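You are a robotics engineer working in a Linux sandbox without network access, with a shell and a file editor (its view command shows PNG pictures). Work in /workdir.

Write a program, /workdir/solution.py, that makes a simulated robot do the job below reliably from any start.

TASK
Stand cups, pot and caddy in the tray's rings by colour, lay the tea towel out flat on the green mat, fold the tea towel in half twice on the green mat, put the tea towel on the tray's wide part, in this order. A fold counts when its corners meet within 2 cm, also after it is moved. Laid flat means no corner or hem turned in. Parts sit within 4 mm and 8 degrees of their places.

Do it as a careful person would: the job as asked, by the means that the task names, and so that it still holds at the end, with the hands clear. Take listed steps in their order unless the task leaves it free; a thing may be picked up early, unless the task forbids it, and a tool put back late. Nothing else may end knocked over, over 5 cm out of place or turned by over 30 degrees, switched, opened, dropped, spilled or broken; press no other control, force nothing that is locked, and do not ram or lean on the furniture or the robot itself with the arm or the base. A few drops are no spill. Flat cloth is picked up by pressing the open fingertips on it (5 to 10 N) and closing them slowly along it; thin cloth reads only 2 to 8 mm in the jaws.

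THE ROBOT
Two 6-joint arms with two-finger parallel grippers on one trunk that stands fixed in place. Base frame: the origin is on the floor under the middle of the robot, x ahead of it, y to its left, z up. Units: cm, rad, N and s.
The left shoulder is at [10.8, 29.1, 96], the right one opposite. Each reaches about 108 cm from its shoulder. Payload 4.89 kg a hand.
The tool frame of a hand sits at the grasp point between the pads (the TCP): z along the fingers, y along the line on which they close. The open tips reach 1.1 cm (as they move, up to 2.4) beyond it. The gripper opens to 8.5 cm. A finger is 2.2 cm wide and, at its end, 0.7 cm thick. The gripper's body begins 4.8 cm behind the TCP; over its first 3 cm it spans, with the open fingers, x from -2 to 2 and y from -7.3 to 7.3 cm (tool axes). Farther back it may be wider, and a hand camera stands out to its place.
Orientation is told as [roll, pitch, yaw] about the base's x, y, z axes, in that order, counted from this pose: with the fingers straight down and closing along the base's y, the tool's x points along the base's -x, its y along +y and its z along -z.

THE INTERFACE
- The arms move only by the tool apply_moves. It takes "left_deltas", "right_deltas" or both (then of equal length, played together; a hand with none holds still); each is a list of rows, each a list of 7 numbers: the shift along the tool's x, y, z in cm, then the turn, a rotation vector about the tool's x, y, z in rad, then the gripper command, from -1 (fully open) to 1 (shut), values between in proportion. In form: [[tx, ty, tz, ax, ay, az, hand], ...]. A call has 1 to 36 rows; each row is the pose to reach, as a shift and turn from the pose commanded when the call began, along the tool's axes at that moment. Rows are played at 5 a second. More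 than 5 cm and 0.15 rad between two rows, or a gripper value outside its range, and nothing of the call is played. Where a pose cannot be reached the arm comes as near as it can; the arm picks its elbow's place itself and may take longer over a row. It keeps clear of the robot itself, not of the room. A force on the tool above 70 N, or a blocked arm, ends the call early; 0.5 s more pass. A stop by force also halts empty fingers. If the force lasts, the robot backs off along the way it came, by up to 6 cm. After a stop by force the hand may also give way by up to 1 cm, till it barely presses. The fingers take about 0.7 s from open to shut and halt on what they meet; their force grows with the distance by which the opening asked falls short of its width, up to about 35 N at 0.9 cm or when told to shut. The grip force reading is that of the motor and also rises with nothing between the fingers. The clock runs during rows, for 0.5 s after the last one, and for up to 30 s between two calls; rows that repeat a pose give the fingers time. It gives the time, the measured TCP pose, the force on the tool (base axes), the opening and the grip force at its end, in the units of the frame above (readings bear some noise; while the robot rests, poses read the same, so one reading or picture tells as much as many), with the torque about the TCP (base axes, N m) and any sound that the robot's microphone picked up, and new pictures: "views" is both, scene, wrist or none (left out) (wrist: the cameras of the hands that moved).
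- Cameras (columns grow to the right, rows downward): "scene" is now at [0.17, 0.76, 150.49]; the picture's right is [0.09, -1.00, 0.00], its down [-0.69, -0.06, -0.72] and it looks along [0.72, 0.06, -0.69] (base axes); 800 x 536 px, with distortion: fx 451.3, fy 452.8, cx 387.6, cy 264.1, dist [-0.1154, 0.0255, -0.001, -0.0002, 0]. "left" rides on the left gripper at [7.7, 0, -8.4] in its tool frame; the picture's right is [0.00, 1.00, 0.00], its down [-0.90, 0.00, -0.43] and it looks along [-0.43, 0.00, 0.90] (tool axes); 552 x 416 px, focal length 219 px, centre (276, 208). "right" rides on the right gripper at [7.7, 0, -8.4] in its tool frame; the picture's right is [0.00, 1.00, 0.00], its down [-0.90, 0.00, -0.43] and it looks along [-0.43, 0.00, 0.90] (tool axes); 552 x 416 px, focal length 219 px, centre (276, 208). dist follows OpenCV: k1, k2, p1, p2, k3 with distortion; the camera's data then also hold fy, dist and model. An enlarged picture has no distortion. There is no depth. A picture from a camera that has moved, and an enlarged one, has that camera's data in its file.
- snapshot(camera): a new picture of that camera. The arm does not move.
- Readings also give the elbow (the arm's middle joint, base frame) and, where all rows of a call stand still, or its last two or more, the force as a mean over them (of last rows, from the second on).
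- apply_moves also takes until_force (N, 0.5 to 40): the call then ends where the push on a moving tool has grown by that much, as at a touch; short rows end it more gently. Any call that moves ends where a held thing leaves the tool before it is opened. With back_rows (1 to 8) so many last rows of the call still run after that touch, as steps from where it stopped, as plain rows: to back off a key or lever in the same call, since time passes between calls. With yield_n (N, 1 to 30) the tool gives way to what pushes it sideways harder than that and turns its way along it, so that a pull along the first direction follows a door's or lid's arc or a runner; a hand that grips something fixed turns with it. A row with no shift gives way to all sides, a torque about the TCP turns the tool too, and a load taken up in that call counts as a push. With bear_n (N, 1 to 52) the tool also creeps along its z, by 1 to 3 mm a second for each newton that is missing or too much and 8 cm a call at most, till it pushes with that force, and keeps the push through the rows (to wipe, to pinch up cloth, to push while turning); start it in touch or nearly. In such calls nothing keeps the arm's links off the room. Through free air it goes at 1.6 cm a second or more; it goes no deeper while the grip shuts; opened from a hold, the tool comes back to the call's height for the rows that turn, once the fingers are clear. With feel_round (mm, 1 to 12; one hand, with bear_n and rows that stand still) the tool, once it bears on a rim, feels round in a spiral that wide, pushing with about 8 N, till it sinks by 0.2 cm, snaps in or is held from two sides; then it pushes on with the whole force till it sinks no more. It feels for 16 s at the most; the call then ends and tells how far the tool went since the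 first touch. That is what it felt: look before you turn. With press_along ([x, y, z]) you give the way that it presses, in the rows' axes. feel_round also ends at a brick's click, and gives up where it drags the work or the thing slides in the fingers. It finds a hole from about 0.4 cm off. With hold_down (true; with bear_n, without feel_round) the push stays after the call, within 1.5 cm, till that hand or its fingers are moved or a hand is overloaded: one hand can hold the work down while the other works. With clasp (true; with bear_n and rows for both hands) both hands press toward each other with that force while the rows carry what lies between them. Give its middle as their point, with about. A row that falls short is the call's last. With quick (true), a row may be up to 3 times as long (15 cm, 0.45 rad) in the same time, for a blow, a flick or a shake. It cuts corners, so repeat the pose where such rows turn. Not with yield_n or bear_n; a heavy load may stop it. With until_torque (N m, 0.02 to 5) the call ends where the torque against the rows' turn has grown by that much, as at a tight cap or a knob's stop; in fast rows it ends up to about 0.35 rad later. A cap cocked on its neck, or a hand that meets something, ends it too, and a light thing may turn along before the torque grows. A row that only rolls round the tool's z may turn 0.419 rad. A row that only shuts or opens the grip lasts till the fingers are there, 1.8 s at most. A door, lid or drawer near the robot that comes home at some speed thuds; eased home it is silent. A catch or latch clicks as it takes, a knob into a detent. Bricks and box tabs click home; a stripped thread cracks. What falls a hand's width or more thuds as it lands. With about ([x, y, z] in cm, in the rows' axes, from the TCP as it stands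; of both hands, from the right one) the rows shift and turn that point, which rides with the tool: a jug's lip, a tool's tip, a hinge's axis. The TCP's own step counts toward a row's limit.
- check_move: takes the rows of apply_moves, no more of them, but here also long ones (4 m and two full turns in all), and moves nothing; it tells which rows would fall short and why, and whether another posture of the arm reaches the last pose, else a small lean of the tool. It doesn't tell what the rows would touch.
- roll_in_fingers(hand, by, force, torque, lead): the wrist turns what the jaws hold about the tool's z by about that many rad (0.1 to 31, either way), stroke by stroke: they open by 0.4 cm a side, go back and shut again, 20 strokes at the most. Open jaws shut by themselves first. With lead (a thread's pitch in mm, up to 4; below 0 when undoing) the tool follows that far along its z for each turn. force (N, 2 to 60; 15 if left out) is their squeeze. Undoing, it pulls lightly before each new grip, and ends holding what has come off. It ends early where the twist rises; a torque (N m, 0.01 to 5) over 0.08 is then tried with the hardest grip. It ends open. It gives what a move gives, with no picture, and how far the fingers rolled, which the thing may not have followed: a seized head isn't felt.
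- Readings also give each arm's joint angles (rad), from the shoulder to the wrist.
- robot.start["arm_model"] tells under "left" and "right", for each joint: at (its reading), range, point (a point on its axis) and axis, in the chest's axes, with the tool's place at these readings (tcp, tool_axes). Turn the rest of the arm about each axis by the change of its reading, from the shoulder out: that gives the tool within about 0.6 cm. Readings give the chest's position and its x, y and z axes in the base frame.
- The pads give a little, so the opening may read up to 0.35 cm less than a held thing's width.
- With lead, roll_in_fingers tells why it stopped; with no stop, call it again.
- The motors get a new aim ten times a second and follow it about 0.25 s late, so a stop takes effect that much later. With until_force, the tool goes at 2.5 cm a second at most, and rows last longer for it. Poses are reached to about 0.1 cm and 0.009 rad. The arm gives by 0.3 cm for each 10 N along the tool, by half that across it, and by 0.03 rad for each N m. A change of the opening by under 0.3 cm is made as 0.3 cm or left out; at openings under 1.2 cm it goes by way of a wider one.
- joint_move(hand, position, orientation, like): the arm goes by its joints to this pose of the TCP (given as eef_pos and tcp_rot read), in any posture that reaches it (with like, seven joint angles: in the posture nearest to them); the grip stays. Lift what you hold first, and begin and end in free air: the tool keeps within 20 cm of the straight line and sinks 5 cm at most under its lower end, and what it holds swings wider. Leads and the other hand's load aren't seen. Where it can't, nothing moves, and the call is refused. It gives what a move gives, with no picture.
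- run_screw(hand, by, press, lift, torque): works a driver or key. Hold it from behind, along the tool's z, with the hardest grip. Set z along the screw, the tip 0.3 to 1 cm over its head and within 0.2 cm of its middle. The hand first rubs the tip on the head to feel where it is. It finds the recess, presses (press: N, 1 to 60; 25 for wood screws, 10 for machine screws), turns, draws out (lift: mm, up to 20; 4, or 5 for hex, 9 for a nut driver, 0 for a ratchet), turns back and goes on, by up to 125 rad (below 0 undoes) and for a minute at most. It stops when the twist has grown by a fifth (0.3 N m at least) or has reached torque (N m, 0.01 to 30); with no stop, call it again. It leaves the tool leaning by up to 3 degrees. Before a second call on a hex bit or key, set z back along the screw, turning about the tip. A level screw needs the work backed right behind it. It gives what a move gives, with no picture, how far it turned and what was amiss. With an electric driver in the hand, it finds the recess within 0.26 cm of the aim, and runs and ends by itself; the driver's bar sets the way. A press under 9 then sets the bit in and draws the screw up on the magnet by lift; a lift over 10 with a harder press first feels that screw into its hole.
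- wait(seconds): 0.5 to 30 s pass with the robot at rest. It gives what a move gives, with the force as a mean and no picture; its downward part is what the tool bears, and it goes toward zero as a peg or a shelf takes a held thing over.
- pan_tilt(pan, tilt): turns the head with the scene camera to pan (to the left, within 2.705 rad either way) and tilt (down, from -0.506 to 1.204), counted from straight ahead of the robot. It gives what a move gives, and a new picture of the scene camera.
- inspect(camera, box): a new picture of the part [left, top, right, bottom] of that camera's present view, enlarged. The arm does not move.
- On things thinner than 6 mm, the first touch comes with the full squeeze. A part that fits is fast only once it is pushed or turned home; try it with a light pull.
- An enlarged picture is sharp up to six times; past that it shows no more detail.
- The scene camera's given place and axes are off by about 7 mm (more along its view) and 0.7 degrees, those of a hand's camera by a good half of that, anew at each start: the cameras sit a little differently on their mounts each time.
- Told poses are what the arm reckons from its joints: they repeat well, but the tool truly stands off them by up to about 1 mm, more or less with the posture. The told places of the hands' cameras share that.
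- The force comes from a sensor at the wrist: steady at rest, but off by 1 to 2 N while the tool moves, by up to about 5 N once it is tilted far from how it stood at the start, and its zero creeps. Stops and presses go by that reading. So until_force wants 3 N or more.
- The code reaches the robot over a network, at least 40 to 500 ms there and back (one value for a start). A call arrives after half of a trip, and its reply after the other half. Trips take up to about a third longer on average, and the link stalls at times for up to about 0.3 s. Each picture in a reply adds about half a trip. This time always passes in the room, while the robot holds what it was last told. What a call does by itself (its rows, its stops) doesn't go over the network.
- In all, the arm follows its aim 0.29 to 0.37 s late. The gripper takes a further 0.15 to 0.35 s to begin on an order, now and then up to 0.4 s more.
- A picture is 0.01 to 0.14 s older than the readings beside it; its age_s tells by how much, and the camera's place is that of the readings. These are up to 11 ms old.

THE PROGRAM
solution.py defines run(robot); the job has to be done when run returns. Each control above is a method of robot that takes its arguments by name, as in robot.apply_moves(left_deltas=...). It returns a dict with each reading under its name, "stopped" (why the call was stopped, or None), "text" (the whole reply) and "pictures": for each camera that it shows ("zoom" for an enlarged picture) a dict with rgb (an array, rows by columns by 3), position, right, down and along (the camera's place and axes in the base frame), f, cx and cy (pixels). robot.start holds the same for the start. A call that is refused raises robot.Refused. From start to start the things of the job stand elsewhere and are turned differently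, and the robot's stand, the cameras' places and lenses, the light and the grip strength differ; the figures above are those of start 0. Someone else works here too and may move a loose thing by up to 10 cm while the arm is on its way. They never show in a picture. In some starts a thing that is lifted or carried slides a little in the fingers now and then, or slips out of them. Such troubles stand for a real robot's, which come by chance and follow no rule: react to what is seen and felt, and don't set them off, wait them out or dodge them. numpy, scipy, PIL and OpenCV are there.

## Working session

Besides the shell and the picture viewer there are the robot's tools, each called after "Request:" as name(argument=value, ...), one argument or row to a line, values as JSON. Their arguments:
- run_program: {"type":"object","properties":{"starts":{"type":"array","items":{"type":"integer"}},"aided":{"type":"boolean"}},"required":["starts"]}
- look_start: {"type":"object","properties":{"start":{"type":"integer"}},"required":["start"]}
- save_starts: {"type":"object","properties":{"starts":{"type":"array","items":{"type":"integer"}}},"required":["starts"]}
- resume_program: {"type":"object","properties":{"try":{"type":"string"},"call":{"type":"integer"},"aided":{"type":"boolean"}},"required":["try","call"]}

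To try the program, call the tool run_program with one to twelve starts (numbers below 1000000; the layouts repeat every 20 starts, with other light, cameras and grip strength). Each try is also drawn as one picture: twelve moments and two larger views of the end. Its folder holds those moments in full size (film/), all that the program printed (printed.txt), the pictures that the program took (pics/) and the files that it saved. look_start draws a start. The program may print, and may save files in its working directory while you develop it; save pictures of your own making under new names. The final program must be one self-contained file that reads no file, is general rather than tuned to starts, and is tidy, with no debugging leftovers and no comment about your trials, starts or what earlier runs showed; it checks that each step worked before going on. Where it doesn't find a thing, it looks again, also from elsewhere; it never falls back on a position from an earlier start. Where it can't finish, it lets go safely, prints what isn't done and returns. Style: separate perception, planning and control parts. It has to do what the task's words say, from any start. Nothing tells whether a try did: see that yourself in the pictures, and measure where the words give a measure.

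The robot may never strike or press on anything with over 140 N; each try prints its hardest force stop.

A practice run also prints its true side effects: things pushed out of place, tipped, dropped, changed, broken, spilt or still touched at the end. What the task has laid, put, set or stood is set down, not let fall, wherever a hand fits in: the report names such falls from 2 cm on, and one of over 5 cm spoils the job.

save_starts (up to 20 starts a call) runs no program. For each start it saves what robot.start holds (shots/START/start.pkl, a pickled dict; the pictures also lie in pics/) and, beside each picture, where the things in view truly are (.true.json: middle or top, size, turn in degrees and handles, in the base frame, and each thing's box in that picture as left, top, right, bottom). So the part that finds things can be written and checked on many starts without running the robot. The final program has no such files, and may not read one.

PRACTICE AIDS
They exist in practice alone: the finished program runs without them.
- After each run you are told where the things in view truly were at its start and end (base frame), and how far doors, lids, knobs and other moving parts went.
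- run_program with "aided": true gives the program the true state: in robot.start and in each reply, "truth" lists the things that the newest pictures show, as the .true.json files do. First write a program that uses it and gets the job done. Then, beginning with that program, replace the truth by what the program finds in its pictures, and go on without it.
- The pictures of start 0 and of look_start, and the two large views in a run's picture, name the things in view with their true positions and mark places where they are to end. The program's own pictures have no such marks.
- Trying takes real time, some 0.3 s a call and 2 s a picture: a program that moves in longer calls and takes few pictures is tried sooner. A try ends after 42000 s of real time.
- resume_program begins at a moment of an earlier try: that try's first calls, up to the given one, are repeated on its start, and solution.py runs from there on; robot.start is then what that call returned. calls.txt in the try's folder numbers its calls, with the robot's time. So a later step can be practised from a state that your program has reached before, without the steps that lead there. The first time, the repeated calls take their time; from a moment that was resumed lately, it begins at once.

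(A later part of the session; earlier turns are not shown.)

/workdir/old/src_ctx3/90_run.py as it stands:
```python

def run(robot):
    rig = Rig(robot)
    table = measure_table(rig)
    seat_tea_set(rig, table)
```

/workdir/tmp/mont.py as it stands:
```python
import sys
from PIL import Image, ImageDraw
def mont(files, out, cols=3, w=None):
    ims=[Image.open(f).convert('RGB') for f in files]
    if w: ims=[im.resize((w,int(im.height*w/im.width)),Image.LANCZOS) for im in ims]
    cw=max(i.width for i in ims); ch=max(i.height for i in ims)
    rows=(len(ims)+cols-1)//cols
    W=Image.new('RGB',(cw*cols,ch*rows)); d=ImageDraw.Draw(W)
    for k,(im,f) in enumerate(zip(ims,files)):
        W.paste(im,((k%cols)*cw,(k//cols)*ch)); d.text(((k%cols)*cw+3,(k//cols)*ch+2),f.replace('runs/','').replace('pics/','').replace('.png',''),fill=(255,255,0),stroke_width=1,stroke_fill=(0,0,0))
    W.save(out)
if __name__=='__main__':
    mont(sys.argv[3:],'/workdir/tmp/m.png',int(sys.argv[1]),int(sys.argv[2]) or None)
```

```bash
cd /workdir; cat src/76_folds.py src/90_run.py
```

```text
# ======================================================================================
# The job: folding the towel in half twice
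# ======================================================================================

def fold_first(rig, table, flat):
    """Halves the towel's length: lifts it by its middle line so that the halves hang together,
    and lays them out with the crease on the left. Returns a new look at it.

    The hands lean with the cloth: round a sharp bend at the fingers, the halves would shift.
    """
    pinches = plan_crease(rig.arms, flat, table.z)
    take_cloth(rig, pinches, table.clear_z)
    hold, hang, lean = Hold(pinches), TOWEL_LENGTH / 2 - 0.7, 0.6
    hold.span -= 0.2
    travel, x, base = hang + 10.5, flat_middle(table)[0] - 1.5, rig.arms["right"].base
    in_reach = base[1] + math.sqrt(max(88.0 ** 2 - (x + hold.span / 2 - base[0]) ** 2, 0.0))
    first = np.array([x, np.clip(in_reach, table.mat.centre[1], table.left_y - 6.0) - travel])
    carry_cloth(rig, hold.paths(hold.lifting(first, math.pi, table.z, hang + 2.8)), STEADY)
    carry_cloth(rig, hold.paths([
        (first + gone * LEFTWARD, table.z + height, math.pi, -lean * min(gone / hang, 1.0) * LEFTWARD)
        for gone, height in laying_track(hang, travel, 1.0 + lean)[1:]]), 2.5)
    release_cloth(rig, HANDS, table.clear_z)
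    half = look_at_mat(rig, table)
    if not half.is_folded_to(TOWEL_WIDTH, TOWEL_LENGTH / 2, 1.2):
        raise Trouble("the towel's corners do not meet after the first fold")
    for corner in half.corners[:2]:
        scoop_cloth(rig, {"right": plan_scoop(rig.arms["right"], corner, table.z + 0.5)}, table.clear_z)
    return half


def grip_near_hems(rig, table, half):
    """Slides the half-folded towel till its near hems hang over the table's edge and takes both
    by their faces, which a pinch from above can't. Returns the grips."""
    goal = np.array([table.edge_x - OVERHANG + TOWEL_WIDTH,
                     min(table.left_y - 2.0 - TOWEL_LENGTH / 4, 0.0)])
    for _ in range(5):
        if half.area < 0.3 * TOWEL_AREA or abs(half.quadrangle.breadths[0] - TOWEL_LENGTH / 2) > 1.5:
            break
        outline = half.quadrangle
        if (np.abs(outline.point(1, 0) - goal) > (0.6, 2.0)).any() or abs(outline.heading) > 0.035:
            half = hang_over_edge(rig, table, half, goal[1])
            continue
        grips = plan_hem_grips(outline.point(-1, 0)[1], outline.breadths[1] - 4.6, table.z)
        if take_hem(rig, grips, hem_approach(table.edge_x, OVERHANG, 0.42), table.clear_z):
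            return grips
        half = look_at_mat(rig, table)
    raise Trouble("the half-folded towel's hems could not be gripped")


def sight_far_hem(rig, table, hand, expected_x):
    """Where the far hem lies ahead of a hand that has the near one in the air."""
    patch = Rectangle(np.array([expected_x - 1.0, rig.tip(hand)[1] - SIDE[hand]]), AHEAD, 12.0, 4.0)
    view = rig.look(hand, at_height(patch.corners(2.0), table.z))
    xs = TowelView(view, patch, table.z + 0.1, is_green).outline[:, 0]
    if len(xs) == 0 or abs(xs.max() - expected_x) > 3.0:
        return expected_x
    return np.median(xs[xs > xs.max() - 0.8])


def fold_second(rig, table, half):
    """Halves the towel's width: carries the near hems over to the far ones. Returns a new look.

    Drawn taut toward the robot, the cloth's length up to the far hem tells how much of it the
    jaws hold. The open end's layers may lie a little apart; then their middle counts.
    """
    layers_apart = np.array([0.0, max(half.quadrangle.depths[0] - half.quadrangle.depths[1], 0.0)])
    grips = grip_near_hems(rig, table, half)
    taut_x, usual_length = max(table.edge_x - 6.2, NEAREST_TIP_X), TOWEL_WIDTH - 3.8
    carry_cloth(rig, grip_paths(grips, [(taut_x, 3.0, 0.95, 0.0)]), GENTLE)
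    stretch = pull_taut(rig, TOWEL_LENGTH / 2, 0.15) - 0.5 - grips["left"].lane + grips["right"].lane
    for hand, grip in grips.items():
        grip.lane += SIDE[hand] * stretch / 2
    crease_x, radius = taut_x + usual_length - TOWEL_WIDTH / 2, usual_length + 0.9 - TOWEL_WIDTH / 2
    carry_cloth(rig, grip_paths(grips, [(crease_x - 0.58 * radius, 0.58 * radius, 1.1, 0.0),
                                        (crease_x, 0.95 * radius, 1.55, 0.0)]), 1.5)
    far_x = np.array([sight_far_hem(rig, table, hand, taut_x + usual_length)
                      for hand in HANDS]) - layers_apart / 2
    last_x = 2 * far_x - taut_x - TOWEL_WIDTH - 0.3
    pitch = steepest_pitch(rig.arms, grips, last_x, 1.9, 2.15)
    carry_cloth(rig, grip_paths(grips, [(last_x - 0.4 * radius, 0.6 * radius, min(pitch, 1.9), 0.0),
                                        (last_x, 1.9, pitch, 0.0)]), 1.2)
    opening, wiping = hem_release(last_x, pitch, far_x)
    work_jaws(rig, grips, opening)
    rig.move(grip_paths(grips, wiping), 0.35)
    rig.rise(HANDS, table.clear_z)
    packet = look_at_mat(rig, table)
    if not packet.is_folded_to(TOWEL_LENGTH / 2, TOWEL_WIDTH / 2, 1.2):
        raise Trouble("the towel's corners do not meet after the second fold")
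    return packet


# ======================================================================================
# The job: putting the folded towel on the tray
# ======================================================================================

def sight_tray(rig, table, tea_set):
    """Looks with the head whether the tray still stands where it did, and notes it if not."""
    view = rig.look("scene", at_height(tea_set.tray.footprint.corners(8.0), table.z))
    if refine_tray([view], tea_set.tray, tea_set.things)[1] < 0.35:
        tea_set.tray = find_tray([view], *table.tray_side, table.z) or tea_set.tray


def grip_open_end(rig, table, packet, swing):
    """Turns and slides the packet till its open end hangs over the table's edge, and takes that end
    by its faces. A pinch would raise a pleat and let the layers shift. Returns the grip."""
    middle, angle = packet.quadrangle.point(0, 0), packet.quadrangle.bearing
    goal_x = table.edge_x - PACKET_OVERHANG + TOWEL_LENGTH / 4
    for _ in range(5):
        if abs(middle[0] - goal_x) > 0.6 or abs(angle) > 0.06:
            stroke = plan_packet_overhang(rig.arms["left"], middle, angle, table.edge_x, table.z + 0.3)
            slide_cloth(rig, {"left": stroke}, WIDE_OPENING, table.clear_z)
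        else:
            grip = FaceGrip(table.z, AHEAD, middle[1] - 0.5, swing, -1)
            approach = hem_approach(table.edge_x, PACKET_OVERHANG - 0.3, 0.33)
            if take_hem(rig, {"left": grip}, approach, table.clear_z):
                return grip
        packet = look_at_mat(rig, table)
        if packet.area < 0.1 * TOWEL_AREA or abs(packet.quadrangle.breadths[0] - TOWEL_WIDTH / 2) > 1.5:
            break
        angle = packet.quadrangle.heading
        middle = packet.quadrangle.point(1, 0) - TOWEL_LENGTH / 4 * heading(angle)
    raise Trouble("the folded towel could not be gripped")


def look_at_wide_part(rig, tray):
    place = tray.wide_part
    rig.go("left", rig.arms["left"].viewpoint(at_height(place.centre, tray.floor_z), 32.0))
    return TowelView(rig.look("left", at_height(place.corners(2.0), tray.floor_z)), place,
                     tray.floor_z + 0.2, is_wood)


def put_on_tray(rig, table, tea_set, packet):
    rig.park(HANDS)
    sight_tray(rig, table, tea_set)
    over_tray, laying, letting_go = plan_packet_lay(rig.arms["left"], tea_set.tray)
    at_edge = grip_open_end(rig, table, packet, over_tray.swing)
    carry_cloth(rig, grip_paths({"left": at_edge}, [
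        (table.edge_x + x, height, 0.7, 0.0) for x, height in ((-1.0, 8.0), (6.0, 17.0), (12.0, 27.0))]), 2.0)
    carry_cloth(rig, grip_paths({"left": over_tray}, laying[:2]), 2.0)
    carry_cloth(rig, grip_paths({"left": over_tray}, laying[2:]), 1.5)
    work_jaws(rig, {"left": over_tray}, letting_go)
    rig.rise(["left"], table.clear_z)
    if not look_at_wide_part(rig, tea_set.tray).is_folded_to(TOWEL_LENGTH / 2, TOWEL_WIDTH / 2, 1.3):
        raise Trouble("the towel does not lie folded on the tray")


def fold_onto_tray(rig, table, tea_set):
    """Spreads, folds and moves the towel; begins anew if a fold or the move goes wrong."""
    for _ in range(8):
        flat = lay_flat(rig, table, tea_set)
        try:
            packet = fold_second(rig, table, fold_first(rig, table, flat))
            put_on_tray(rig, table, tea_set, packet)
            return
        except Trouble as trouble:
            print(f"Beginning anew with the towel: {trouble}.")
            free_hands(rig, table)
    raise Trouble("the towel could not be folded and put on the tray")


# ======================================================================================
# The job as a whole
# ======================================================================================

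def withdraw(rig):
    """Opens the jaws where they are and takes the hands up and away."""
    for hand in HANDS:
        try:
            if rig.asked[hand] < rig.opening(hand) - 0.07:
                rig.grip([hand], min(rig.opening(hand) + 2.0, FULLY_OPEN))
            rig.rise([hand], PARKED[hand].position[2] - 10.0)
            rig.park([hand])
        except Trouble as trouble:
            print(f"The {hand} hand could not be taken away: {trouble}.")


def run(robot):
    rig = Rig(robot)
    to_do = ["stand cups, pot and caddy in their rings",
             "spread the towel, fold it twice and put it on the tray",
             "make sure that cups, pot and caddy still stand in their rings"]
    try:
        table = measure_table(rig)
        tea_set = seat_tea_set(rig, table)
        del to_do[0]
        fold_onto_tray(rig, table, tea_set)
        del to_do[0]
        seat_tea_set(rig, table, tea_set)
        print("Done.")
    except Trouble as trouble:
        print(f"Stopped: {trouble}. Not done: {'; '.join(to_do)}.")
    withdraw(rig)
```

Request:
resume_program(
  try="027_start37",
  call=137,
  aided=true,
)

```text
start 37: the program ran to its end; ended at 477 s after 53 calls; force stops 1, the hardest at 109 N; side effects: tea towel is still touched; picture: runs/036_start37/film.png
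truly, at the start (base frame, cm): tea tray middle [95.8, 24.4, 73.0], turned -92.0 degrees; small tea cup middle [70.5, 5.3, 74.6], turned -90.0 degrees; small tea cup middle [90.5, 3.4, 74.6], turned -65.0 degrees; sugar pot middle [62.7, 5.6, 74.8], turned -92.0 degrees; tea caddy middle [81.2, 3.5, 74.8], turned 44.0 degrees; tea towel middle [63.9, 26.6, 74.1], its own corners [[61.7, 40.2, 72.1], [57.3, 31.6, 72.1], [70.2, 13.3, 72.2], [72.6, 16.9, 72.1]], 24% lying open; green mat top [84.0, -25.2, 72.0], turned -90.0 degrees; tray's wide part top [95.7, 20.7, 72.6], turned -92.0 degrees
truly, at the end (base frame, cm): tea tray middle [95.8, 24.4, 73.0], turned -92.0 degrees; small tea cup middle [92.7, 34.6, 75.2], turned -90.0 degrees; small tea cup middle [85.9, 34.8, 75.2], turned -65.0 degrees; sugar pot middle [99.5, 34.5, 75.4], turned -93.0 degrees; tea caddy middle [106.4, 34.2, 75.4], turned 35.0 degrees; tea towel middle [109.0, 20.1, 88.3], its own corners [[103.6, 15.5, 93.3], [104.5, 16.4, 92.4], [103.0, 17.8, 92.3], [103.6, 15.6, 95.0]], 9% lying open; green mat top [84.0, -25.2, 72.0], turned -90.0 degrees; tray's wide part top [95.7, 20.7, 72.6], turned -92.0 degrees; folded yellow t-shirt middle [68.8, -71.4, 75.1], turned 1.0 degrees; folded yellow t-shirt middle [68.5, -71.6, 73.0], turned -1.0 degrees
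```

```bash
cd /workdir; cat runs/036_start37/log.txt | cut -c1-260 | tail -80; cat runs/036_start37/printed.txt | tail; ls runs/036_start37/pics
```

```text
WALL 21:19:09
  1 real    2 t 345.8 n1 l [62.99, 23.58, 96.0] [-0.   0.  -0.6] F[-0.7, 0.4, -0.7] w2.85 g0.1 r [73.3, -25.38, 114.14] [ 0. -0.  0.] F[-0.4, 0.6, -0.9] w2.85 g0.1 
  2 pic right towel [[60.7, -28.0, 72.2], [89.6, -28.1, 72.3], [90.2, -27.9, 72.3], [60.4, -27.6, 72.1]] 0.52 73.3
   > look_at_mat top1 area 660 [ 75.26 -17.01] d[29.67 29.91] b[21.8  21.93] skew 0.2 dir 90 mf 0.3 lack [ 0.3  0.1 -0.1  0.1] SPREAD [28.9 29.8  0.5  0.6 29.5 29.2]
STAGE fold_second after call 2
STAGE hang_over_edge after call 2
  3 real    8 t 350.6 n16 l [71.12, -7.96, 77.02] [ 0.   -0.01 -1.57] F[-0.2, 0.3, -0.2] w8.0 g0.0 r [71.19, -26.08, 76.89] [ 0.   -0.    1.57] F[-0.3, 0.4, -0.2] w8.03 g0.1 
  4 real   13 t 352.8 n6 l [71.26, -7.85, 73.85] [ 0.    0.   -1.57] F[-0.8, -0.3, -0.2] w8.0 g0.1 r [71.21, -26.07, 73.83] [ 0.   -0.    1.57] F[-0.4, 0.4, -0.6] w8.03 g0.1 
  5 real   46 t 358.0 n21 l [59.87, -2.15, 73.54] [ 0.01  0.   -1.57] F[0.5, 0.8, 3.8] w8.07 g1.5 r [59.93, -20.3, 73.49] [-0.01  0.01  1.57] F[2.3, 0.4, 6.1] w8.15 g3.1 
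  6 real   57 t 359.6 n6 l [59.83, -2.17, 79.14] [ 0.    0.   -1.57] F[-0.7, 0.6, -0.2] w8.0 g0.0 r [59.82, -20.31, 79.08] [-0.    0.01  1.56] F[0.0, 0.0, -1.2] w8.0 g0.2 stopped in row 4 (right hand): the held thing left the tool; the comma
  7 real   66 t 361.4 n4 l [59.85, -2.14, 85.05] [ 0.    0.   -1.57] F[-0.7, 0.6, -1.2] w8.0 g0.0 r [59.95, -20.27, 85.04] [-0.01  0.01  1.56] F[-0.4, 0.3, -0.9] w8.0 g0.0 
  8 real   69 t 365.2 n14 l [63.01, 23.68, 96.1] [-0.  -0.  -0.6] F[-0.6, 0.1, -1.0] w8.0 g0.1 r [73.25, -25.42, 114.08] [-0.  0.  0.] F[-0.6, 0.5, -1.2] w8.0 g0.2 
  9 pic right towel [[54.6, -22.2, 66.8], [78.2, -22.3, 72.3], [78.9, -22.2, 72.3], [54.8, -21.7, 66.4]] 0.43 73.1
   > look_at_mat top2 area 439 [ 68.84 -11.29] d[20.05 19.92] b[21.75 21.58] skew 0.1 dir 90 mf 0.1 lack [0.  0.3 0.1 0.1] SPREAD [23.6 24.1  0.5  0.7 24.3 23.4]
 10 real   74 t 370.2 n16 l [50.85, -2.58, 87.03] [ 0.28 -0.2  -1.62] F[-0.2, 0.7, 0.6] w8.46 g0.1 r [50.8, -19.64, 87.23] [-0.27  0.04  1.56] F[0.1, 0.1, -0.6] w8.46 g0.1 
 11 real   78 t 373.8 n13 l [54.49, -2.63, 69.54] [ 1.12 -0.1  -1.78] F[0.3, 2.0, 5.5] w8.46 g0.1 r [54.42, -19.72, 69.52] [-1.11  0.02  1.52] F[-1.8, -1.0, -0.5] w8.46 g0.1 
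 12 real   93 t 378.7 n19 l [54.24, -2.56, 74.74] [ 1.1  -0.1  -1.76] F[0.3, 1.5, 3.9] w8.46 g0.0 r [54.22, -19.67, 74.77] [-1.1   0.03  1.53] F[-1.0, -1.0, -1.0] w8.46 g0.1 
 13 real  115 t 383.0 n13 l [51.73, -2.23, 74.48] [ 0.93 -0.13 -1.75] F[1.0, 1.7, 4.1] w0.66 g18.7 r [51.67, -19.66, 74.53] [-0.92  0.03  1.53] F[-0.7, -0.3, -0.7] w1.13 g21.7 
 14 pic scene towel [[49.8, -21.4, 75.5], [77.5, -22.5, 72.3], [78.2, -22.4, 72.3], [51.6, -21.4, 74.2]] 0.47 75.7
SNAP jaws ([[49.8, -21.4, 75.5], [77.5, -22.5, 72.3], [78.2, -22.4, 72.3], [51.6, -21.4, 74.2]], 0.47, 75.7) SPREAD [27.7 26.6  1.8  0.7 28.4 25.9]
   > take_hem (True, [0.66, 1.13])
 15 real  140 t 385.9 n7 l [47.34, -2.27, 77.03] [ 0.63 -0.18 -1.7 ] F[-0.1, 1.3, 2.1] w0.51 g14.4 r [47.34, -19.6, 76.99] [-0.62  0.04  1.54] F[-0.1, 0.2, -1.0] w1.17 g21.7 
 16 real  161 t 387.9 n18 l [47.37, -1.92, 76.96] [ 0.63 -0.18 -1.7 ] F[-0.3, 0.0, 2.9] w0.43 g25.0 r [47.38, -19.91, 77.0] [-0.62  0.04  1.54] F[-0.1, 1.3, -0.9] w1.17 g22.0 stopped in row 6 (left hand): the force on the tool changed by as much
   > pull_taut 17.582836319067358
 17 real  198 t 391.6 n13 l [59.55, -2.17, 85.68] [ 0.03 -0.22 -1.58] F[-0.7, -0.3, -0.6] w0.35 g24.7 r [59.63, -19.76, 85.61] [-0.02  0.05  1.57] F[-0.3, 0.3, -0.8] w1.21 g21.9 
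 18 pic left towel [[59.3, -21.4, 87.8], [72.1, -22.4, 72.3], [72.7, -22.2, 72.3], [59.3, -21.5, 85.5]] 0.25 87.8
   > sight_far_hem ('left', np.float64(74.35), np.float64(72.64), [[59.3, -21.4], [72.1, -22.4], [72.7, -22.2], [59.3, -21.5]])
 19 pic right towel [[59.3, -21.4, 87.8], [72.1, -22.4, 72.3], [72.7, -22.2, 72.3], [59.3, -21.5, 85.5]] 0.25 87.8
   > sight_far_hem ('right', np.float64(74.35), np.float64(72.57), [[59.3, -21.4], [72.1, -22.4], [72.7, -22.2], [59.3, -21.5]])
 20 real  247 t 396.3 n14 l [68.15, -2.13, 75.92] [-0.6  -0.18 -1.45] F[-0.4, -1.4, -2.8] w0.31 g24.2 r [68.0, -19.6, 75.94] [0.58 0.04 1.6 ] F[-1.1, 0.4, -0.2] w1.21 g21.5 
 21 real  269 t 399.3 n10 l [69.07, -2.26, 76.13] [ 0.01 -0.22 -1.57] F[-0.3, 0.1, -0.9] w4.56 g0.0 r [68.88, -19.71, 76.24] [-0.    0.05  1.57] F[0.1, 0.6, -0.7] w4.56 g0.1 
 22 pic scene towel [[71.1, -21.6, 74.6], [72.1, -22.4, 72.3], [72.7, -22.2, 72.3], [69.8, -21.8, 72.9]] 0.26 75.0
SNAP jaws ([[71.1, -21.6, 74.6], [72.1, -22.4, 72.3], [72.7, -22.2, 72.3], [69.8, -21.8, 72.9]], 0.26, 75.0) SPREAD [1.3 2.9 1.3 0.6 1.7 2.4]
 23 real  293 t 405.0 n20 l [74.36, -2.22, 74.76] [-0.01 -0.22 -1.57] F[-0.4, 0.5, 5.2] w4.6 g1.3 r [74.34, -19.66, 74.6] [0.   0.05 1.57] F[0.3, 0.6, 0.7] w4.56 g0.0 
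 24 real  301 t 407.2 n6 l [74.33, -2.19, 84.8] [-0.   -0.22 -1.57] F[0.5, 0.0, -2.0] w4.56 g0.0 r [74.38, -19.69, 85.0] [0.   0.05 1.57] F[-0.3, 0.4, -1.1] w4.56 g0.1 
 25 real  305 t 411.0 n14 l [62.84, 23.57, 96.06] [ 0.   -0.01 -0.6 ] F[-1.7, -0.5, -0.1] w4.52 g0.0 r [73.26, -25.29, 114.16] [-0. -0.  0.] F[-0.1, 0.5, -1.2] w4.56 g0.2 
 26 pic right towel [[72.4, -21.9, 72.5], [72.1, -22.4, 72.2], [72.7, -22.2, 72.2], [71.2, -21.4, 72.6]] 0.26 74.2
   > look_at_mat top3 area 305 [ 65.54 -11.2 ] d[13.91 13.63] b[21.7  21.86] skew 0.6 dir 90 mf 0.2 lack [ 0.3  0.5 -0.  -0.2] SPREAD [0.6 1.7 1.3 0.6 0.4 1.3]
   > fold_second PACKET ([[72.4, -21.9, 72.5], [72.1, -22.4, 72.2], [72.7, -22.2, 72.2], [71.2, -21.4, 72.6]], 0.26, 74.2)
 27 pic scene towel [[72.4, -21.9, 72.5], [72.1, -22.4, 72.2], [72.7, -22.2, 72.2], [71.2, -21.4, 72.6]] 0.26 74.2
SNAP packet ([[72.4, -21.9, 72.5], [72.1, -22.4, 72.2], [72.7, -22.2, 72.2], [71.2, -21.4, 72.6]], 0.26, 74.2) SPREAD [0.6 1.7 1.3 0.6 0.4 1.3]
STAGE put_on_tray after call 27
 28 real  311 t 415.2 n11 l [48.02, 61.92, 104.07] [ 0.  0. -0.] F[-0.7, -0.9, -0.4] w4.52 g0.2 r [49.88, -49.98, 104.06] [0. 0. 0.] F[0.1, 0.4, -0.4] w4.56 g0.0 
 29 pic scene towel [[72.4, -21.9, 72.5], [72.1, -22.4, 72.2], [72.7, -22.2, 72.2], [71.2, -21.4, 72.6]] 0.26 74.2
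   > refine_tray (array([95.93, 24.18]), np.float64(0.83), 'err [ 0.13 -0.22] 0.2')
STAGE grip_open_end after call 29
 30 real  318 t 421.3 n21 l [65.64, -11.18, 77.02] [0.   0.   0.01] F[-1.1, 0.1, 0.1] w8.03 g0.1 
 31 real  322 t 423.4 n6 l [65.51, -11.23, 73.98] [0.   0.   0.01] F[-1.9, 0.4, 0.1] w8.03 g0.0 
 32 real  373 t 429.4 n25 l [60.52, -11.16, 73.64] [ 0.01 -0.01 -1.57] F[1.7, 0.4, 5.8] w8.11 g1.3 
 33 real  382 t 431.0 n6 l [60.41, -11.13, 79.2] [ 0.   -0.01 -1.57] F[-1.1, 0.3, -0.5] w8.0 g0.1 stopped in row 4 (left hand): the held thing left the tool; the comman
 34 real  385 t 432.9 n4 l [60.52, -11.15, 85.1] [ 0.01 -0.01 -1.57] F[-1.7, 0.6, -1.3] w8.0 g0.0 
 35 real  387 t 436.1 n10 l [62.95, 23.64, 96.06] [-0.01  0.   -0.6 ] F[-0.6, 0.3, -0.7] w8.0 g0.0 r [73.25, -25.36, 114.09] [-0. -0.  0.] F[-0.3, 0.2, -0.6] w4.56 g0.0 
 36 pic right towel [[52.6, -18.0, 68.1], [54.2, -17.8, 67.7], [54.3, -18.2, 67.2], [52.1, -16.6, 68.7]] 0.23 73.6
   > look_at_mat top4 area 188 SPREAD [1.6 2.7 1.5 0.4 1.7 2.4]
 37 real  389 t 439.6 n10 r [49.87, -49.99, 104.0] [0.01 0.   0.  ] F[0.3, 0.4, -0.5] w4.56 g0.1 
 38 real  392 t 444.4 n19 l [51.08, -10.02, 87.19] [-0.26 -0.02  1.52] F[-0.7, 1.2, 1.3] w8.46 g0.1 
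 39 real  393 t 445.6 n1 l [50.76, -10.89, 87.19] [-0.27  0.01  1.57] F[-0.5, 1.3, 1.7] w8.46 g0.0 
 40 real  396 t 449.2 n13 l [54.03, -10.83, 70.14] [-1.2  -0.01  1.57] F[-1.2, 1.7, 6.1] w8.46 g0.2 
 41 real  410 t 453.8 n18 l [53.84, -10.83, 74.89] [-1.18  0.    1.57] F[-0.2, 1.7, 5.3] w8.46 g0.1 
 42 real  431 t 457.4 n13 l [51.68, -10.82, 74.57] [-0.92  0.    1.57] F[-1.0, 1.6, 4.7] w0.35 g24.9 
 43 pic scene towel [[49.6, -17.4, 72.8], [50.3, -15.8, 70.8], [49.8, -16.3, 70.5], [49.5, -16.2, 73.5]] 0.24 76.0
SNAP jaws ([[49.6, -17.4, 72.8], [50.3, -15.8, 70.8], [49.8, -16.3, 70.5], [49.5, -16.2, 73.5]], 0.24, 76.0) SPREAD [1.7 0.3 1.2 0.7 1.1 0.9]
   > take_hem (True, [0.35])
 44 real  448 t 460.1 n6 l [52.11, -10.91, 81.56] [-0.87  0.    1.57] F[-1.1, 2.1, 4.1] w0.35 g25.4 
 45 pic scene towel [[49.0, -15.5, 78.8], [49.5, -15.1, 78.4], [48.6, -14.3, 77.4], [49.1, -15.3, 80.3]] 0.21 83.1
SNAP carry ([[49.0, -15.5, 78.8], [49.5, -15.1, 78.4], [48.6, -14.3, 77.4], [49.1, -15.3, 80.3]], 0.21, 83.1) SPREAD [0.6 1.1 0.2 1.2 1.3 0.4]
 46 real  465 t 463.3 n8 l [59.16, -10.88, 90.66] [-0.87  0.    1.57] F[-0.8, 1.9, 4.0] w0.35 g24.7 
 47 pic scene towel [[56.0, -15.5, 87.9], [56.7, -14.8, 87.1], [55.5, -12.5, 86.3], [56.2, -15.4, 89.5]] 0.11 92.1
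SNAP carry ([[56.0, -15.5, 87.9], [56.7, -14.8, 87.1], [55.5, -12.5, 86.3], [56.2, -15.4, 89.5]], 0.11, 92.1) SPREAD [1.  3.  0.2 2.6 3.  0.8]
 48 real  480 t 466.3 n8 l [65.1, -10.92, 100.56] [-0.87  0.    1.57] F[-0.7, 1.8, 4.5] w0.35 g24.3 
 49 pic scene towel [[62.0, -15.5, 97.8], [62.6, -14.8, 97.0], [61.3, -12.9, 96.5], [62.1, -15.4, 99.5]] 0.11 102.0
SNAP carry ([[62.0, -15.5, 97.8], [62.6, -14.8, 97.0], [61.3, -12.9, 96.5], [62.1, -15.4, 99.5]], 0.11, 102.0) SPREAD [0.9 2.6 0.1 2.3 2.7 0.8]
 50 real  518 t 473.5 n28 l [105.85, 20.1, 100.17] [-0.97 -0.01  1.54] F[-3.1, 1.0, 5.1] w0.39 g24.5 
 51 pic scene towel [[102.9, 15.4, 97.2], [103.6, 16.4, 96.3], [102.2, 17.2, 96.5], [103.0, 15.3, 99.5]] 0.09 101.8
SNAP carry ([[102.9, 15.4, 97.2], [103.6, 16.4, 96.3], [102.2, 17.2, 96.5], [103.0, 15.3, 99.5]], 0.09, 101.8) SPREAD [1.2 2.1 0.1 1.6 1.9 1.3]
 52 real  533 t 476.1 n7 l [106.6, 19.95, 96.46] [-0.97 -0.01  1.55] F[-6.9, 2.7, 5.8] w0.35 g24.6 stopped in row 6 (left hand): the force on the tool passed its limit a
TROUBLE stopped in row 6 (left hand): the force on the tool passed its limit at 109 N (the readings are from after the stop); the commanded pose is now the measured one
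 53 pic scene towel [[103.6, 15.5, 93.3], [104.5, 16.4, 92.4], [103.1, 18.0, 92.1], [103.6, 15.6, 95.0]] 0.09 97.7
SNAP trouble ([[103.6, 15.5, 93.3], [104.5, 16.4, 92.4], [103.1, 18.0, 92.1], [103.6, 15.6, 95.0]], 0.09, 97.7) SPREAD [1.3 2.5 0.1 2.1 2.5 1.2]
END real 536
173_zoom.json
173_zoom.png
175_zoom.json
175_zoom.png
183_zoom.json
183_zoom.png
188_zoom.json
188_zoom.png
193_zoom.json
193_zoom.png
194_zoom.json
194_zoom.png
197_zoom.json
197_zoom.png
202_zoom.json
202_zoom.png
203_zoom.json
203_zoom.png
205_zoom.json
205_zoom.png
213_zoom.json
213_zoom.png
221_zoom.json
221_zoom.png
223_zoom.json
223_zoom.png
225_zoom.json
225_zoom.png
227_zoom.json
227_zoom.png
229_zoom.json
229_zoom.png
231_zoom.json
231_zoom.png
```

View /workdir/runs/036_start37/film.png

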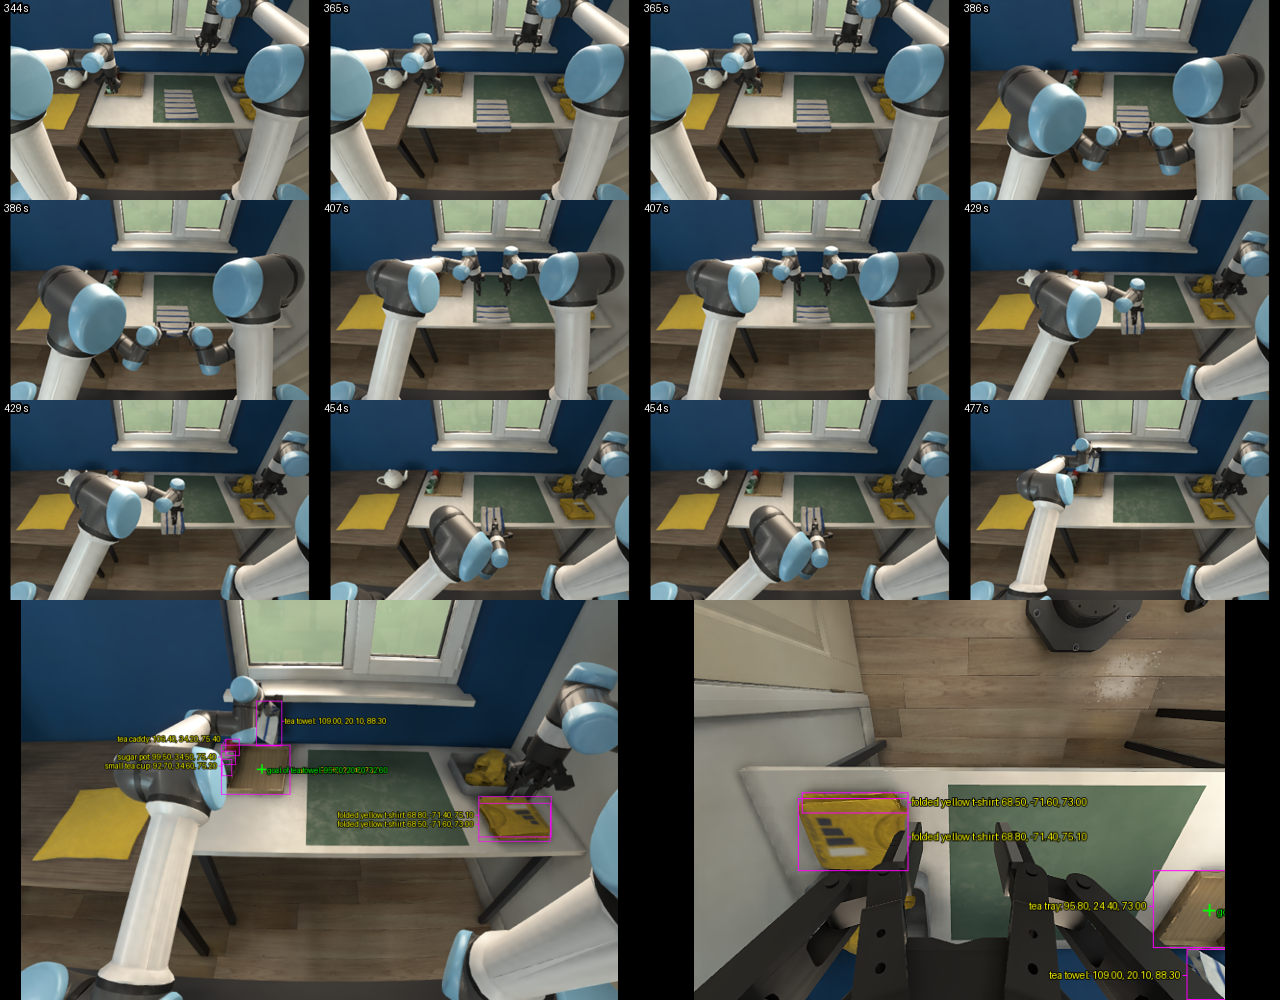

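```bash
cd /workdir; P=runs/036_start37/pics; python3 tmp/mont.py 4 400 $P/175_zoom.png $P/194_zoom.png $P/203_zoom.png $P/213_zoom.png $P/221_zoom.png $P/223_zoom.png $P/225_zoom.png $P/227_zoom.png $P/229_zoom.png $P/231_zoom.png $P/183_zoom.png $P/202_zoom.png; cat src/46_tracks.py src/45_strokes.py src/62_cloth.py
```

```text
# ======================================================================================
# Planning: the paths that lay, fold and drag the towel
# ======================================================================================

@dataclass
class Hold:
    """Two pinches that are carried as one. A bearing is that from the right one to the left."""
    pinches: dict

    def __post_init__(self):
        left, right = (self.pinches[hand].spot for hand in HANDS)
        self.middle, self.bearing = (left + right) / 2, angle_of(left - right)
        self.span = distance(left, right)

    def paths(self, stations):
        """Each hand's poses at stations of middle, z, bearing and, if given, lean."""
        return {hand: [pinch.at(middle + SIDE[hand] * self.span / 2 * heading(bearing), z,
                                wrap(bearing - self.bearing), *lean)
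                       for middle, z, bearing, *lean in stations]
                for hand, pinch in self.pinches.items()}

    def lifting(self, middle, bearing, table_z, height):
        """Stations that lift the cloth clear and then bring it over another place."""
        return [(self.middle + gone * (middle - self.middle), table_z + risen * height,
                 self.bearing + gone * wrap(bearing - self.bearing))
                for gone, risen in ((0.0, 0.3), (0.1, 0.8), (0.5, 1.0), (1.0, 1.0))]


def laying_track(hang, travel, last_height, glide=9.0):
    """(Distance gone, height) of a hand that lays hanging cloth out behind itself.

    The tail starts well clear and glides onto the table at a shallow angle, so that it isn't
    turned under. At the end the cloth is dragged a little, which smooths it.
    """
    return [(0.0, hang + 2.8), (glide, hang - 0.3 * glide + 1.1),
            (min(0.85 * hang + 0.67 * glide, travel - 4.0), 0.2 * hang + 1.0),
            (travel - 2.0, last_height + 1.0), (travel, last_height)]


@dataclass
class FaceGrip:
    """A hand with its pads along a hem, beyond which the cloth lies in the direction `way`.

    It keeps to a lane that far left of the origin, points by `swing` to the left of the way and
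    has its camera on one `side`. A station is the distance along the way and the height over the
    table of the lower fingertip, the fingers' pitch down from level, and the opening.
    """
    table_z: float
    way: np.ndarray
    lane: float
    swing: float
    side: int

    def pose(self, gone, height, pitch, opening):
        azimuth = angle_of(self.way) + self.swing
        level = Pose(np.zeros(3), azimuth - self.side * math.pi / 2, math.pi / 2 * heading(azimuth))
        axes = turn(at_height(pitch * left_of(self.way), 0.0)) @ level.axes
        tip = at_height(gone * self.way + self.lane * left_of(self.way), self.table_z + height)
        return Pose.from_axes(tip - axes @ (0.0, -self.side * opening / 2, tip_reach(opening)),
                              axes, level.yaw)


def grip_paths(grips, stations):
    """Each hand's poses at stations, whose distance may be one for each hand."""
    return {hand: [grip.pose(np.broadcast_to(gone, len(grips))[index], *rest)
                   for gone, *rest in stations] for index, (hand, grip) in enumerate(grips.items())}


def plan_hem_grips(middle_y, span, table_z):
    """Grips of both hands on a near hem. The hands point a little toward each other, which keeps
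    the elbows apart, and to the side on which the hem lies, which spares the wrists."""
    return {hand: FaceGrip(table_z, AHEAD, middle_y + side * span / 2,
                           np.clip(middle_y / 42 - 0.22 * side, -0.22, 0.22), side)
            for hand, side in SIDE.items()}


def steepest_pitch(arms, grips, x, height, most):
    """How far, up to most, the hands can be pitched with their shut fingertips at a place."""
    for pitch in np.arange(most, math.pi / 2, -0.03):
        paths = grip_paths(grips, [(x, height, pitch, 0.0)])
        if all(arms[hand].reaches(paths[hand][0], 0.8) for hand in grips):
            return pitch
    return math.pi / 2


def hem_approach(edge_x, overhang, pitch):
    """Stations that bring the open jaws round the table's edge, the lower fingers passing beneath
    a hem that hangs there; that then lift the hem on those fingers; and that shut on it."""
    around = [(-8.0, 13.0, 1.3), (-8.0, 5.0, 1.3), (-6.5, -2.0, 1.0),
              (-1.5, -overhang - 1.1, pitch + 0.04)]
    lifting = [(1.7, -overhang - 1.3, pitch), (1.7, -overhang - 0.6, pitch),
               (-0.4, -3.3, pitch + 0.02), (-1.8, -1.5, pitch + 0.06)]
    around, lifting = ([(edge_x + x, *rest, FULLY_OPEN) for x, *rest in part]
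                       for part in (around, lifting))
    shut = (edge_x - 1.4, 1.0, 0.65, 0.0)
    return around, lifting, [*np.linspace(lifting[-1], shut, 11)[1:], shut, shut, shut]


def hem_release(x, pitch, far_x):
    """Stations that open the jaws while the hands come upright; and that then wipe the held flap
    down with the near fingers, up to far_x."""
    shares_and_openings = [(0.0, 1.3)] * 3 + [(0.1, 1.8), (0.25, 2.4), (0.45, 3.0), (0.65, 3.6),
                                              (0.85, 4.2), (1.0, 4.5), (1.0, 4.5)]
    opening = [(x, 2.0, pitch + share * (math.pi / 2 - pitch), width)
               for share, width in shares_and_openings]
    return opening, [(far_x - back, height, math.pi / 2, 4.5)
                     for back, height in ((1.8, 1.5), (0.5, 1.0), (0.5, 0.4))]


def plan_packet_lay(arm, tray):
    """The grip with which to lay the hanging packet out in the wide part; the stations for that;
    and those that let go. Its tail trails in over the rim, which keeps it from being turned under."""
    place, held = tray.wide_part, 3.3
    way = place.along * np.sign(place.along @ (AHEAD - LEFTWARD))
    middle, hang = place.centre @ way, TOWEL_LENGTH / 2 - held - 0.8
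    end = middle - TOWEL_LENGTH / 4 + held
    letting_go = [*((end, 1.8, 1.0, opening) for opening in (1.3, 1.3, 1.3, 1.8, 2.4, 2.4)),
                  *np.linspace((end, 1.8, 1.0, 2.4), (end - held - 0.3, 2.0, 1.0, 2.4), 9)[1:]]
    for swing, start in itertools.product(np.arange(0.0, 0.31, 0.05), (15.0, 13.5)):
        grip = FaceGrip(tray.table_z, way, place.centre @ left_of(way), swing, -1)
        laying = [(middle + start - 3.0, hang + 9.0, 0.6, 0.0), (middle + start, hang + 1.5, 0.6, 0.0),
                  (middle + start - 6.0, hang - 2.0, 0.6, 0.0), (end + 4.0, 5.0, 0.9, 0.0),
                  (end, 1.8, 1.0, 0.0)]
        if all(arm.reaches(grip.pose(*station)) for station in laying + letting_go):
            return grip, laying, letting_go
    raise Trouble("the tray's wide part is out of reach")


# ======================================================================================
# Planning: strokes of open fingertips that slide and smooth the towel
# ======================================================================================

OVERHANG, PACKET_OVERHANG = 5.7, 5.4


def plan_stroke(arm, stations, offset, yaw, z, opening):
    """Poses of a hand that rides on cloth, at an offset and a yaw in the cloth's own axes.

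    Stations tell where these axes are to be in turn: as x, y and angle.
    """
    for lean in LEANS:
        poses = [fingertips_on(station[:2] + rotated(offset, station[2]), z, yaw + station[2], lean,
                               opening) for station in np.array(stations)]
        if all(can_set_down(arm, pose) for pose in poses):
            return poses
    raise Trouble("a place on the towel is out of reach")


def plan_shift(arm, spot, shift, z):
    return plan_stroke(arm, [(0.0, 0.0, 0.0), (*shift, 0.0)], spot, 0.0, z, PINCH_OPENING)


def plan_slide(arms, towel, way, goal_x, z):
    """Strokes that slide the towel by its leading corners: to goal_x, but at least so far that
    a trailing hem that is turned under rolls out."""
    inside = towel.top.grid[towel.depth > 2.7]
    spots = {hand: inside[np.argmax(inside @ (way + SIDE[hand] * LEFTWARD))] for hand in HANDS}
    if spots["left"][1] - spots["right"][1] < 20:
        raise Trouble("the towel offers no two corners to slide it by")
    wanted = np.array([(goal_x - spot[0]) * way[0] - 2.7 for spot in spots.values()])
    shifts = np.clip(wanted.mean(), 6.5, 13.0) + np.clip(wanted - wanted.mean(), -2.0, 2.0)
    return {hand: plan_shift(arms[hand], spots[hand], shift * way, z)
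            for hand, shift in zip(HANDS, shifts)}


def plan_squaring(arms, outline, z):
    """Strokes that draw the ends of a skewed towel's shorter diagonal apart."""
    ends = outline.diagonals[0]
    way = unit(ends[0] - ends[1])
    return {hand: plan_shift(arms[hand], end - SIDE[hand] * 5.0 * way,
                             SIDE[hand] * (outline.skew / 4 + 0.3) * way, z)
            for hand, end in zip(HANDS, ends)}


def plan_quarter_turn(arms, outline, goal, z):
    """Strokes that turn the spread towel counterclockwise and bring its middle to a goal."""
    stations = np.linspace((*outline.point(0, 0), outline.bearing), (*goal, math.pi), 9)
    return {hand: plan_stroke(arms[hand], stations, 12.0 * side * AHEAD, -math.pi, z, PINCH_OPENING)
            for hand, side in SIDE.items()}


def plan_overhang(arms, outline, edge_x, middle_y, z):
    """Strokes that square the towel to the table's edge and slide its near hem straight over it.

    They go by the far hem, since the near one may be out of sight.
    """
    start = np.array([*outline.point(1, 0), outline.heading])
    end = np.array([edge_x - OVERHANG + TOWEL_WIDTH, middle_y, 0.0])
    run_in = np.clip(start[0] - end[0], 0.0, OVERHANG + 0.3)
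    stations = [*np.linspace(start, end + (run_in, 0.0, 0.0), 3), end]
    back, aside = TOWEL_WIDTH - OVERHANG - 0.8 - WIDE_OPENING / 2, outline.breadths[0] / 2 - 1.8
    return {hand: plan_stroke(arms[hand], stations, (-back, side * aside), -side * math.pi / 2, z,
                              WIDE_OPENING) for hand, side in SIDE.items()}


def plan_packet_overhang(arm, middle, angle, edge_x, z):
    """A stroke that turns the packet's closed end ahead and slides its open end over the edge."""
    turned = (middle[0] + abs(angle), middle[1], 0.0)
    end = (edge_x - PACKET_OVERHANG + TOWEL_LENGTH / 4, middle[1], 0.0)
    stations = [*np.linspace((*middle, angle), turned, 7), end]
    return plan_stroke(arm, stations, (0.0, 0.0), -math.pi / 2, z, WIDE_OPENING)


def plan_scoop(arm, corner, z):
    """Poses that take a fingertip out over a corner and down on it. A flap that stands up there
    or lies on top is lifted over its fold and laid down."""
    flap = max(corner.lack, 1.2)
    insets, heights = np.array([(2 * flap + 0.6, 0.0), (2 * flap - 0.4, 0.2),
                                (flap - 0.3, 0.7 * flap), (0.0, 0.5 * flap), (0.0, -0.1)]).T
    stations = at_height(corner.place + (insets[:, None] - PINCH_OPENING / 2) * corner.inward, 0.0)
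    yaw = wrap(2 * angle_of(left_of(corner.inward))) / 2
    poses = plan_stroke(arm, stations, (0.0, 0.0), yaw, z, PINCH_OPENING)
    return [pose.shifted(height * UP) for pose, height in zip(poses, heights)]


# ======================================================================================
# Control: pinching, stretching, sliding and letting go of cloth
# ======================================================================================

PINCH_PRESS, SLIDE_PRESS = 8.0, 5.0


def set_fingertips_down(rig, poses, clear_z):
    """Brings the hands by way of a clear height to just above the poses; an idle one makes room."""
    rig.rise(HANDS, clear_z, BRISK)
    rig.park([hand for hand in HANDS if hand not in poses])
    rig.move({hand: [pose.raised_to(clear_z), pose.shifted(3.5 * UP)]
              for hand, pose in poses.items()})
    rig.move({hand: [pose.shifted(0.4 * UP)] for hand, pose in poses.items()}, GENTLE)


def holds_cloth(rig, hand):
    return rig.asked[hand] == 0.0 and 0.06 < rig.opening(hand) < 2.2


def check_hold(rig, hands):
    if not all(holds_cloth(rig, hand) for hand in hands):
        raise Trouble("the towel is not between the fingers")


def take_cloth(rig, pinches, clear_z):
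    """Presses the open fingertips on the cloth, shuts them and checks that they hold it."""
    for hand, pinch in pinches.items():
        rig.preset([hand], pinch.opening)
    set_fingertips_down(rig, {hand: pinch.pose for hand, pinch in pinches.items()}, clear_z)
    rig.shut_on_ground(pinches, PINCH_PRESS)
    check_hold(rig, pinches)


def carry_cloth(rig, paths, pace):
    rig.move(paths, pace)
    check_hold(rig, paths)


def pull_taut(rig, longest, pace):
    """Moves the hands apart along y until the cloth between them is taut; returns its span."""
    def span():
        return rig.tip("left")[1] - rig.tip("right")[1]

    shift = at_height(LEFTWARD * max(longest - span(), 0.0) / 2, 0.0)
    paths = {hand: [rig.pose(hand), rig.pose(hand).shifted(SIDE[hand] * shift)] for hand in HANDS}
    rig.play(path_rows(paths, pace), until_force=3.0)
    check_hold(rig, HANDS)
    return span()


def release_cloth(rig, hands, clear_z):
    """Opens the jaws if they are shut and draws the fingers back along themselves, then up."""
    rig.grip([hand for hand in hands if rig.asked[hand] < 2.8], 2.8)
    rig.move({hand: [pose.shifted(-5.0 * pose.axes[:, 2])]
              for hand in hands for pose in [rig.pose(hand)]}, 2.0)
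    rig.rise(hands, clear_z, BRISK)


def slide_cloth(rig, strokes, opening, clear_z, pace=GENTLE):
    """Presses the open fingertips on the cloth and slides it along strokes."""
    rig.preset(strokes, opening)
    set_fingertips_down(rig, {hand: poses[0] for hand, poses in strokes.items()}, clear_z)
    rows = path_rows(strokes, pace)
    for first in range(0, min(map(len, rows.values())), 32):
        above = {hand: (rig.pose(hand).position - rows[hand][first].position) * UP for hand in rows}
        rig.play({hand: [rig.pose(hand)] * 4 + [pose.shifted(above[hand]) for pose in poses[first:][:32]]
                  for hand, poses in rows.items()}, bear_n=SLIDE_PRESS)
    rig.rise(strokes, clear_z)


def scoop_cloth(rig, strokes, clear_z):
    """Takes the open fingertips along strokes without pressing."""
    rig.preset(strokes, PINCH_OPENING)
    set_fingertips_down(rig, {hand: poses[0] for hand, poses in strokes.items()}, clear_z)
    rig.move(strokes, 0.4)
    rig.rise(strokes, clear_z)


def work_jaws(rig, grips, stations):
    """Plays one row for each station of face grips, with the opening that it tells."""
    rig.preset(grips, stations[-1][-1])
    rig.play(grip_paths(grips, stations), [opening for *_, opening in stations])


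def take_hem(rig, grips, approach, clear_z):
    """Takes a hem that hangs over the table's edge by its faces; tells whether all hands have it."""
    around, lifting, shutting = approach
    rig.park([hand for hand in HANDS if hand not in grips])
    rig.preset(grips, FULLY_OPEN)
    rig.move(grip_paths(grips, around[:1]))
    rig.move(grip_paths(grips, around[1:]), STEADY)
    rig.move(grip_paths(grips, lifting), 0.7)
    work_jaws(rig, grips, shutting)
    if all(holds_cloth(rig, hand) for hand in grips):
        return True
    release_cloth(rig, grips, clear_z)
    return False
```

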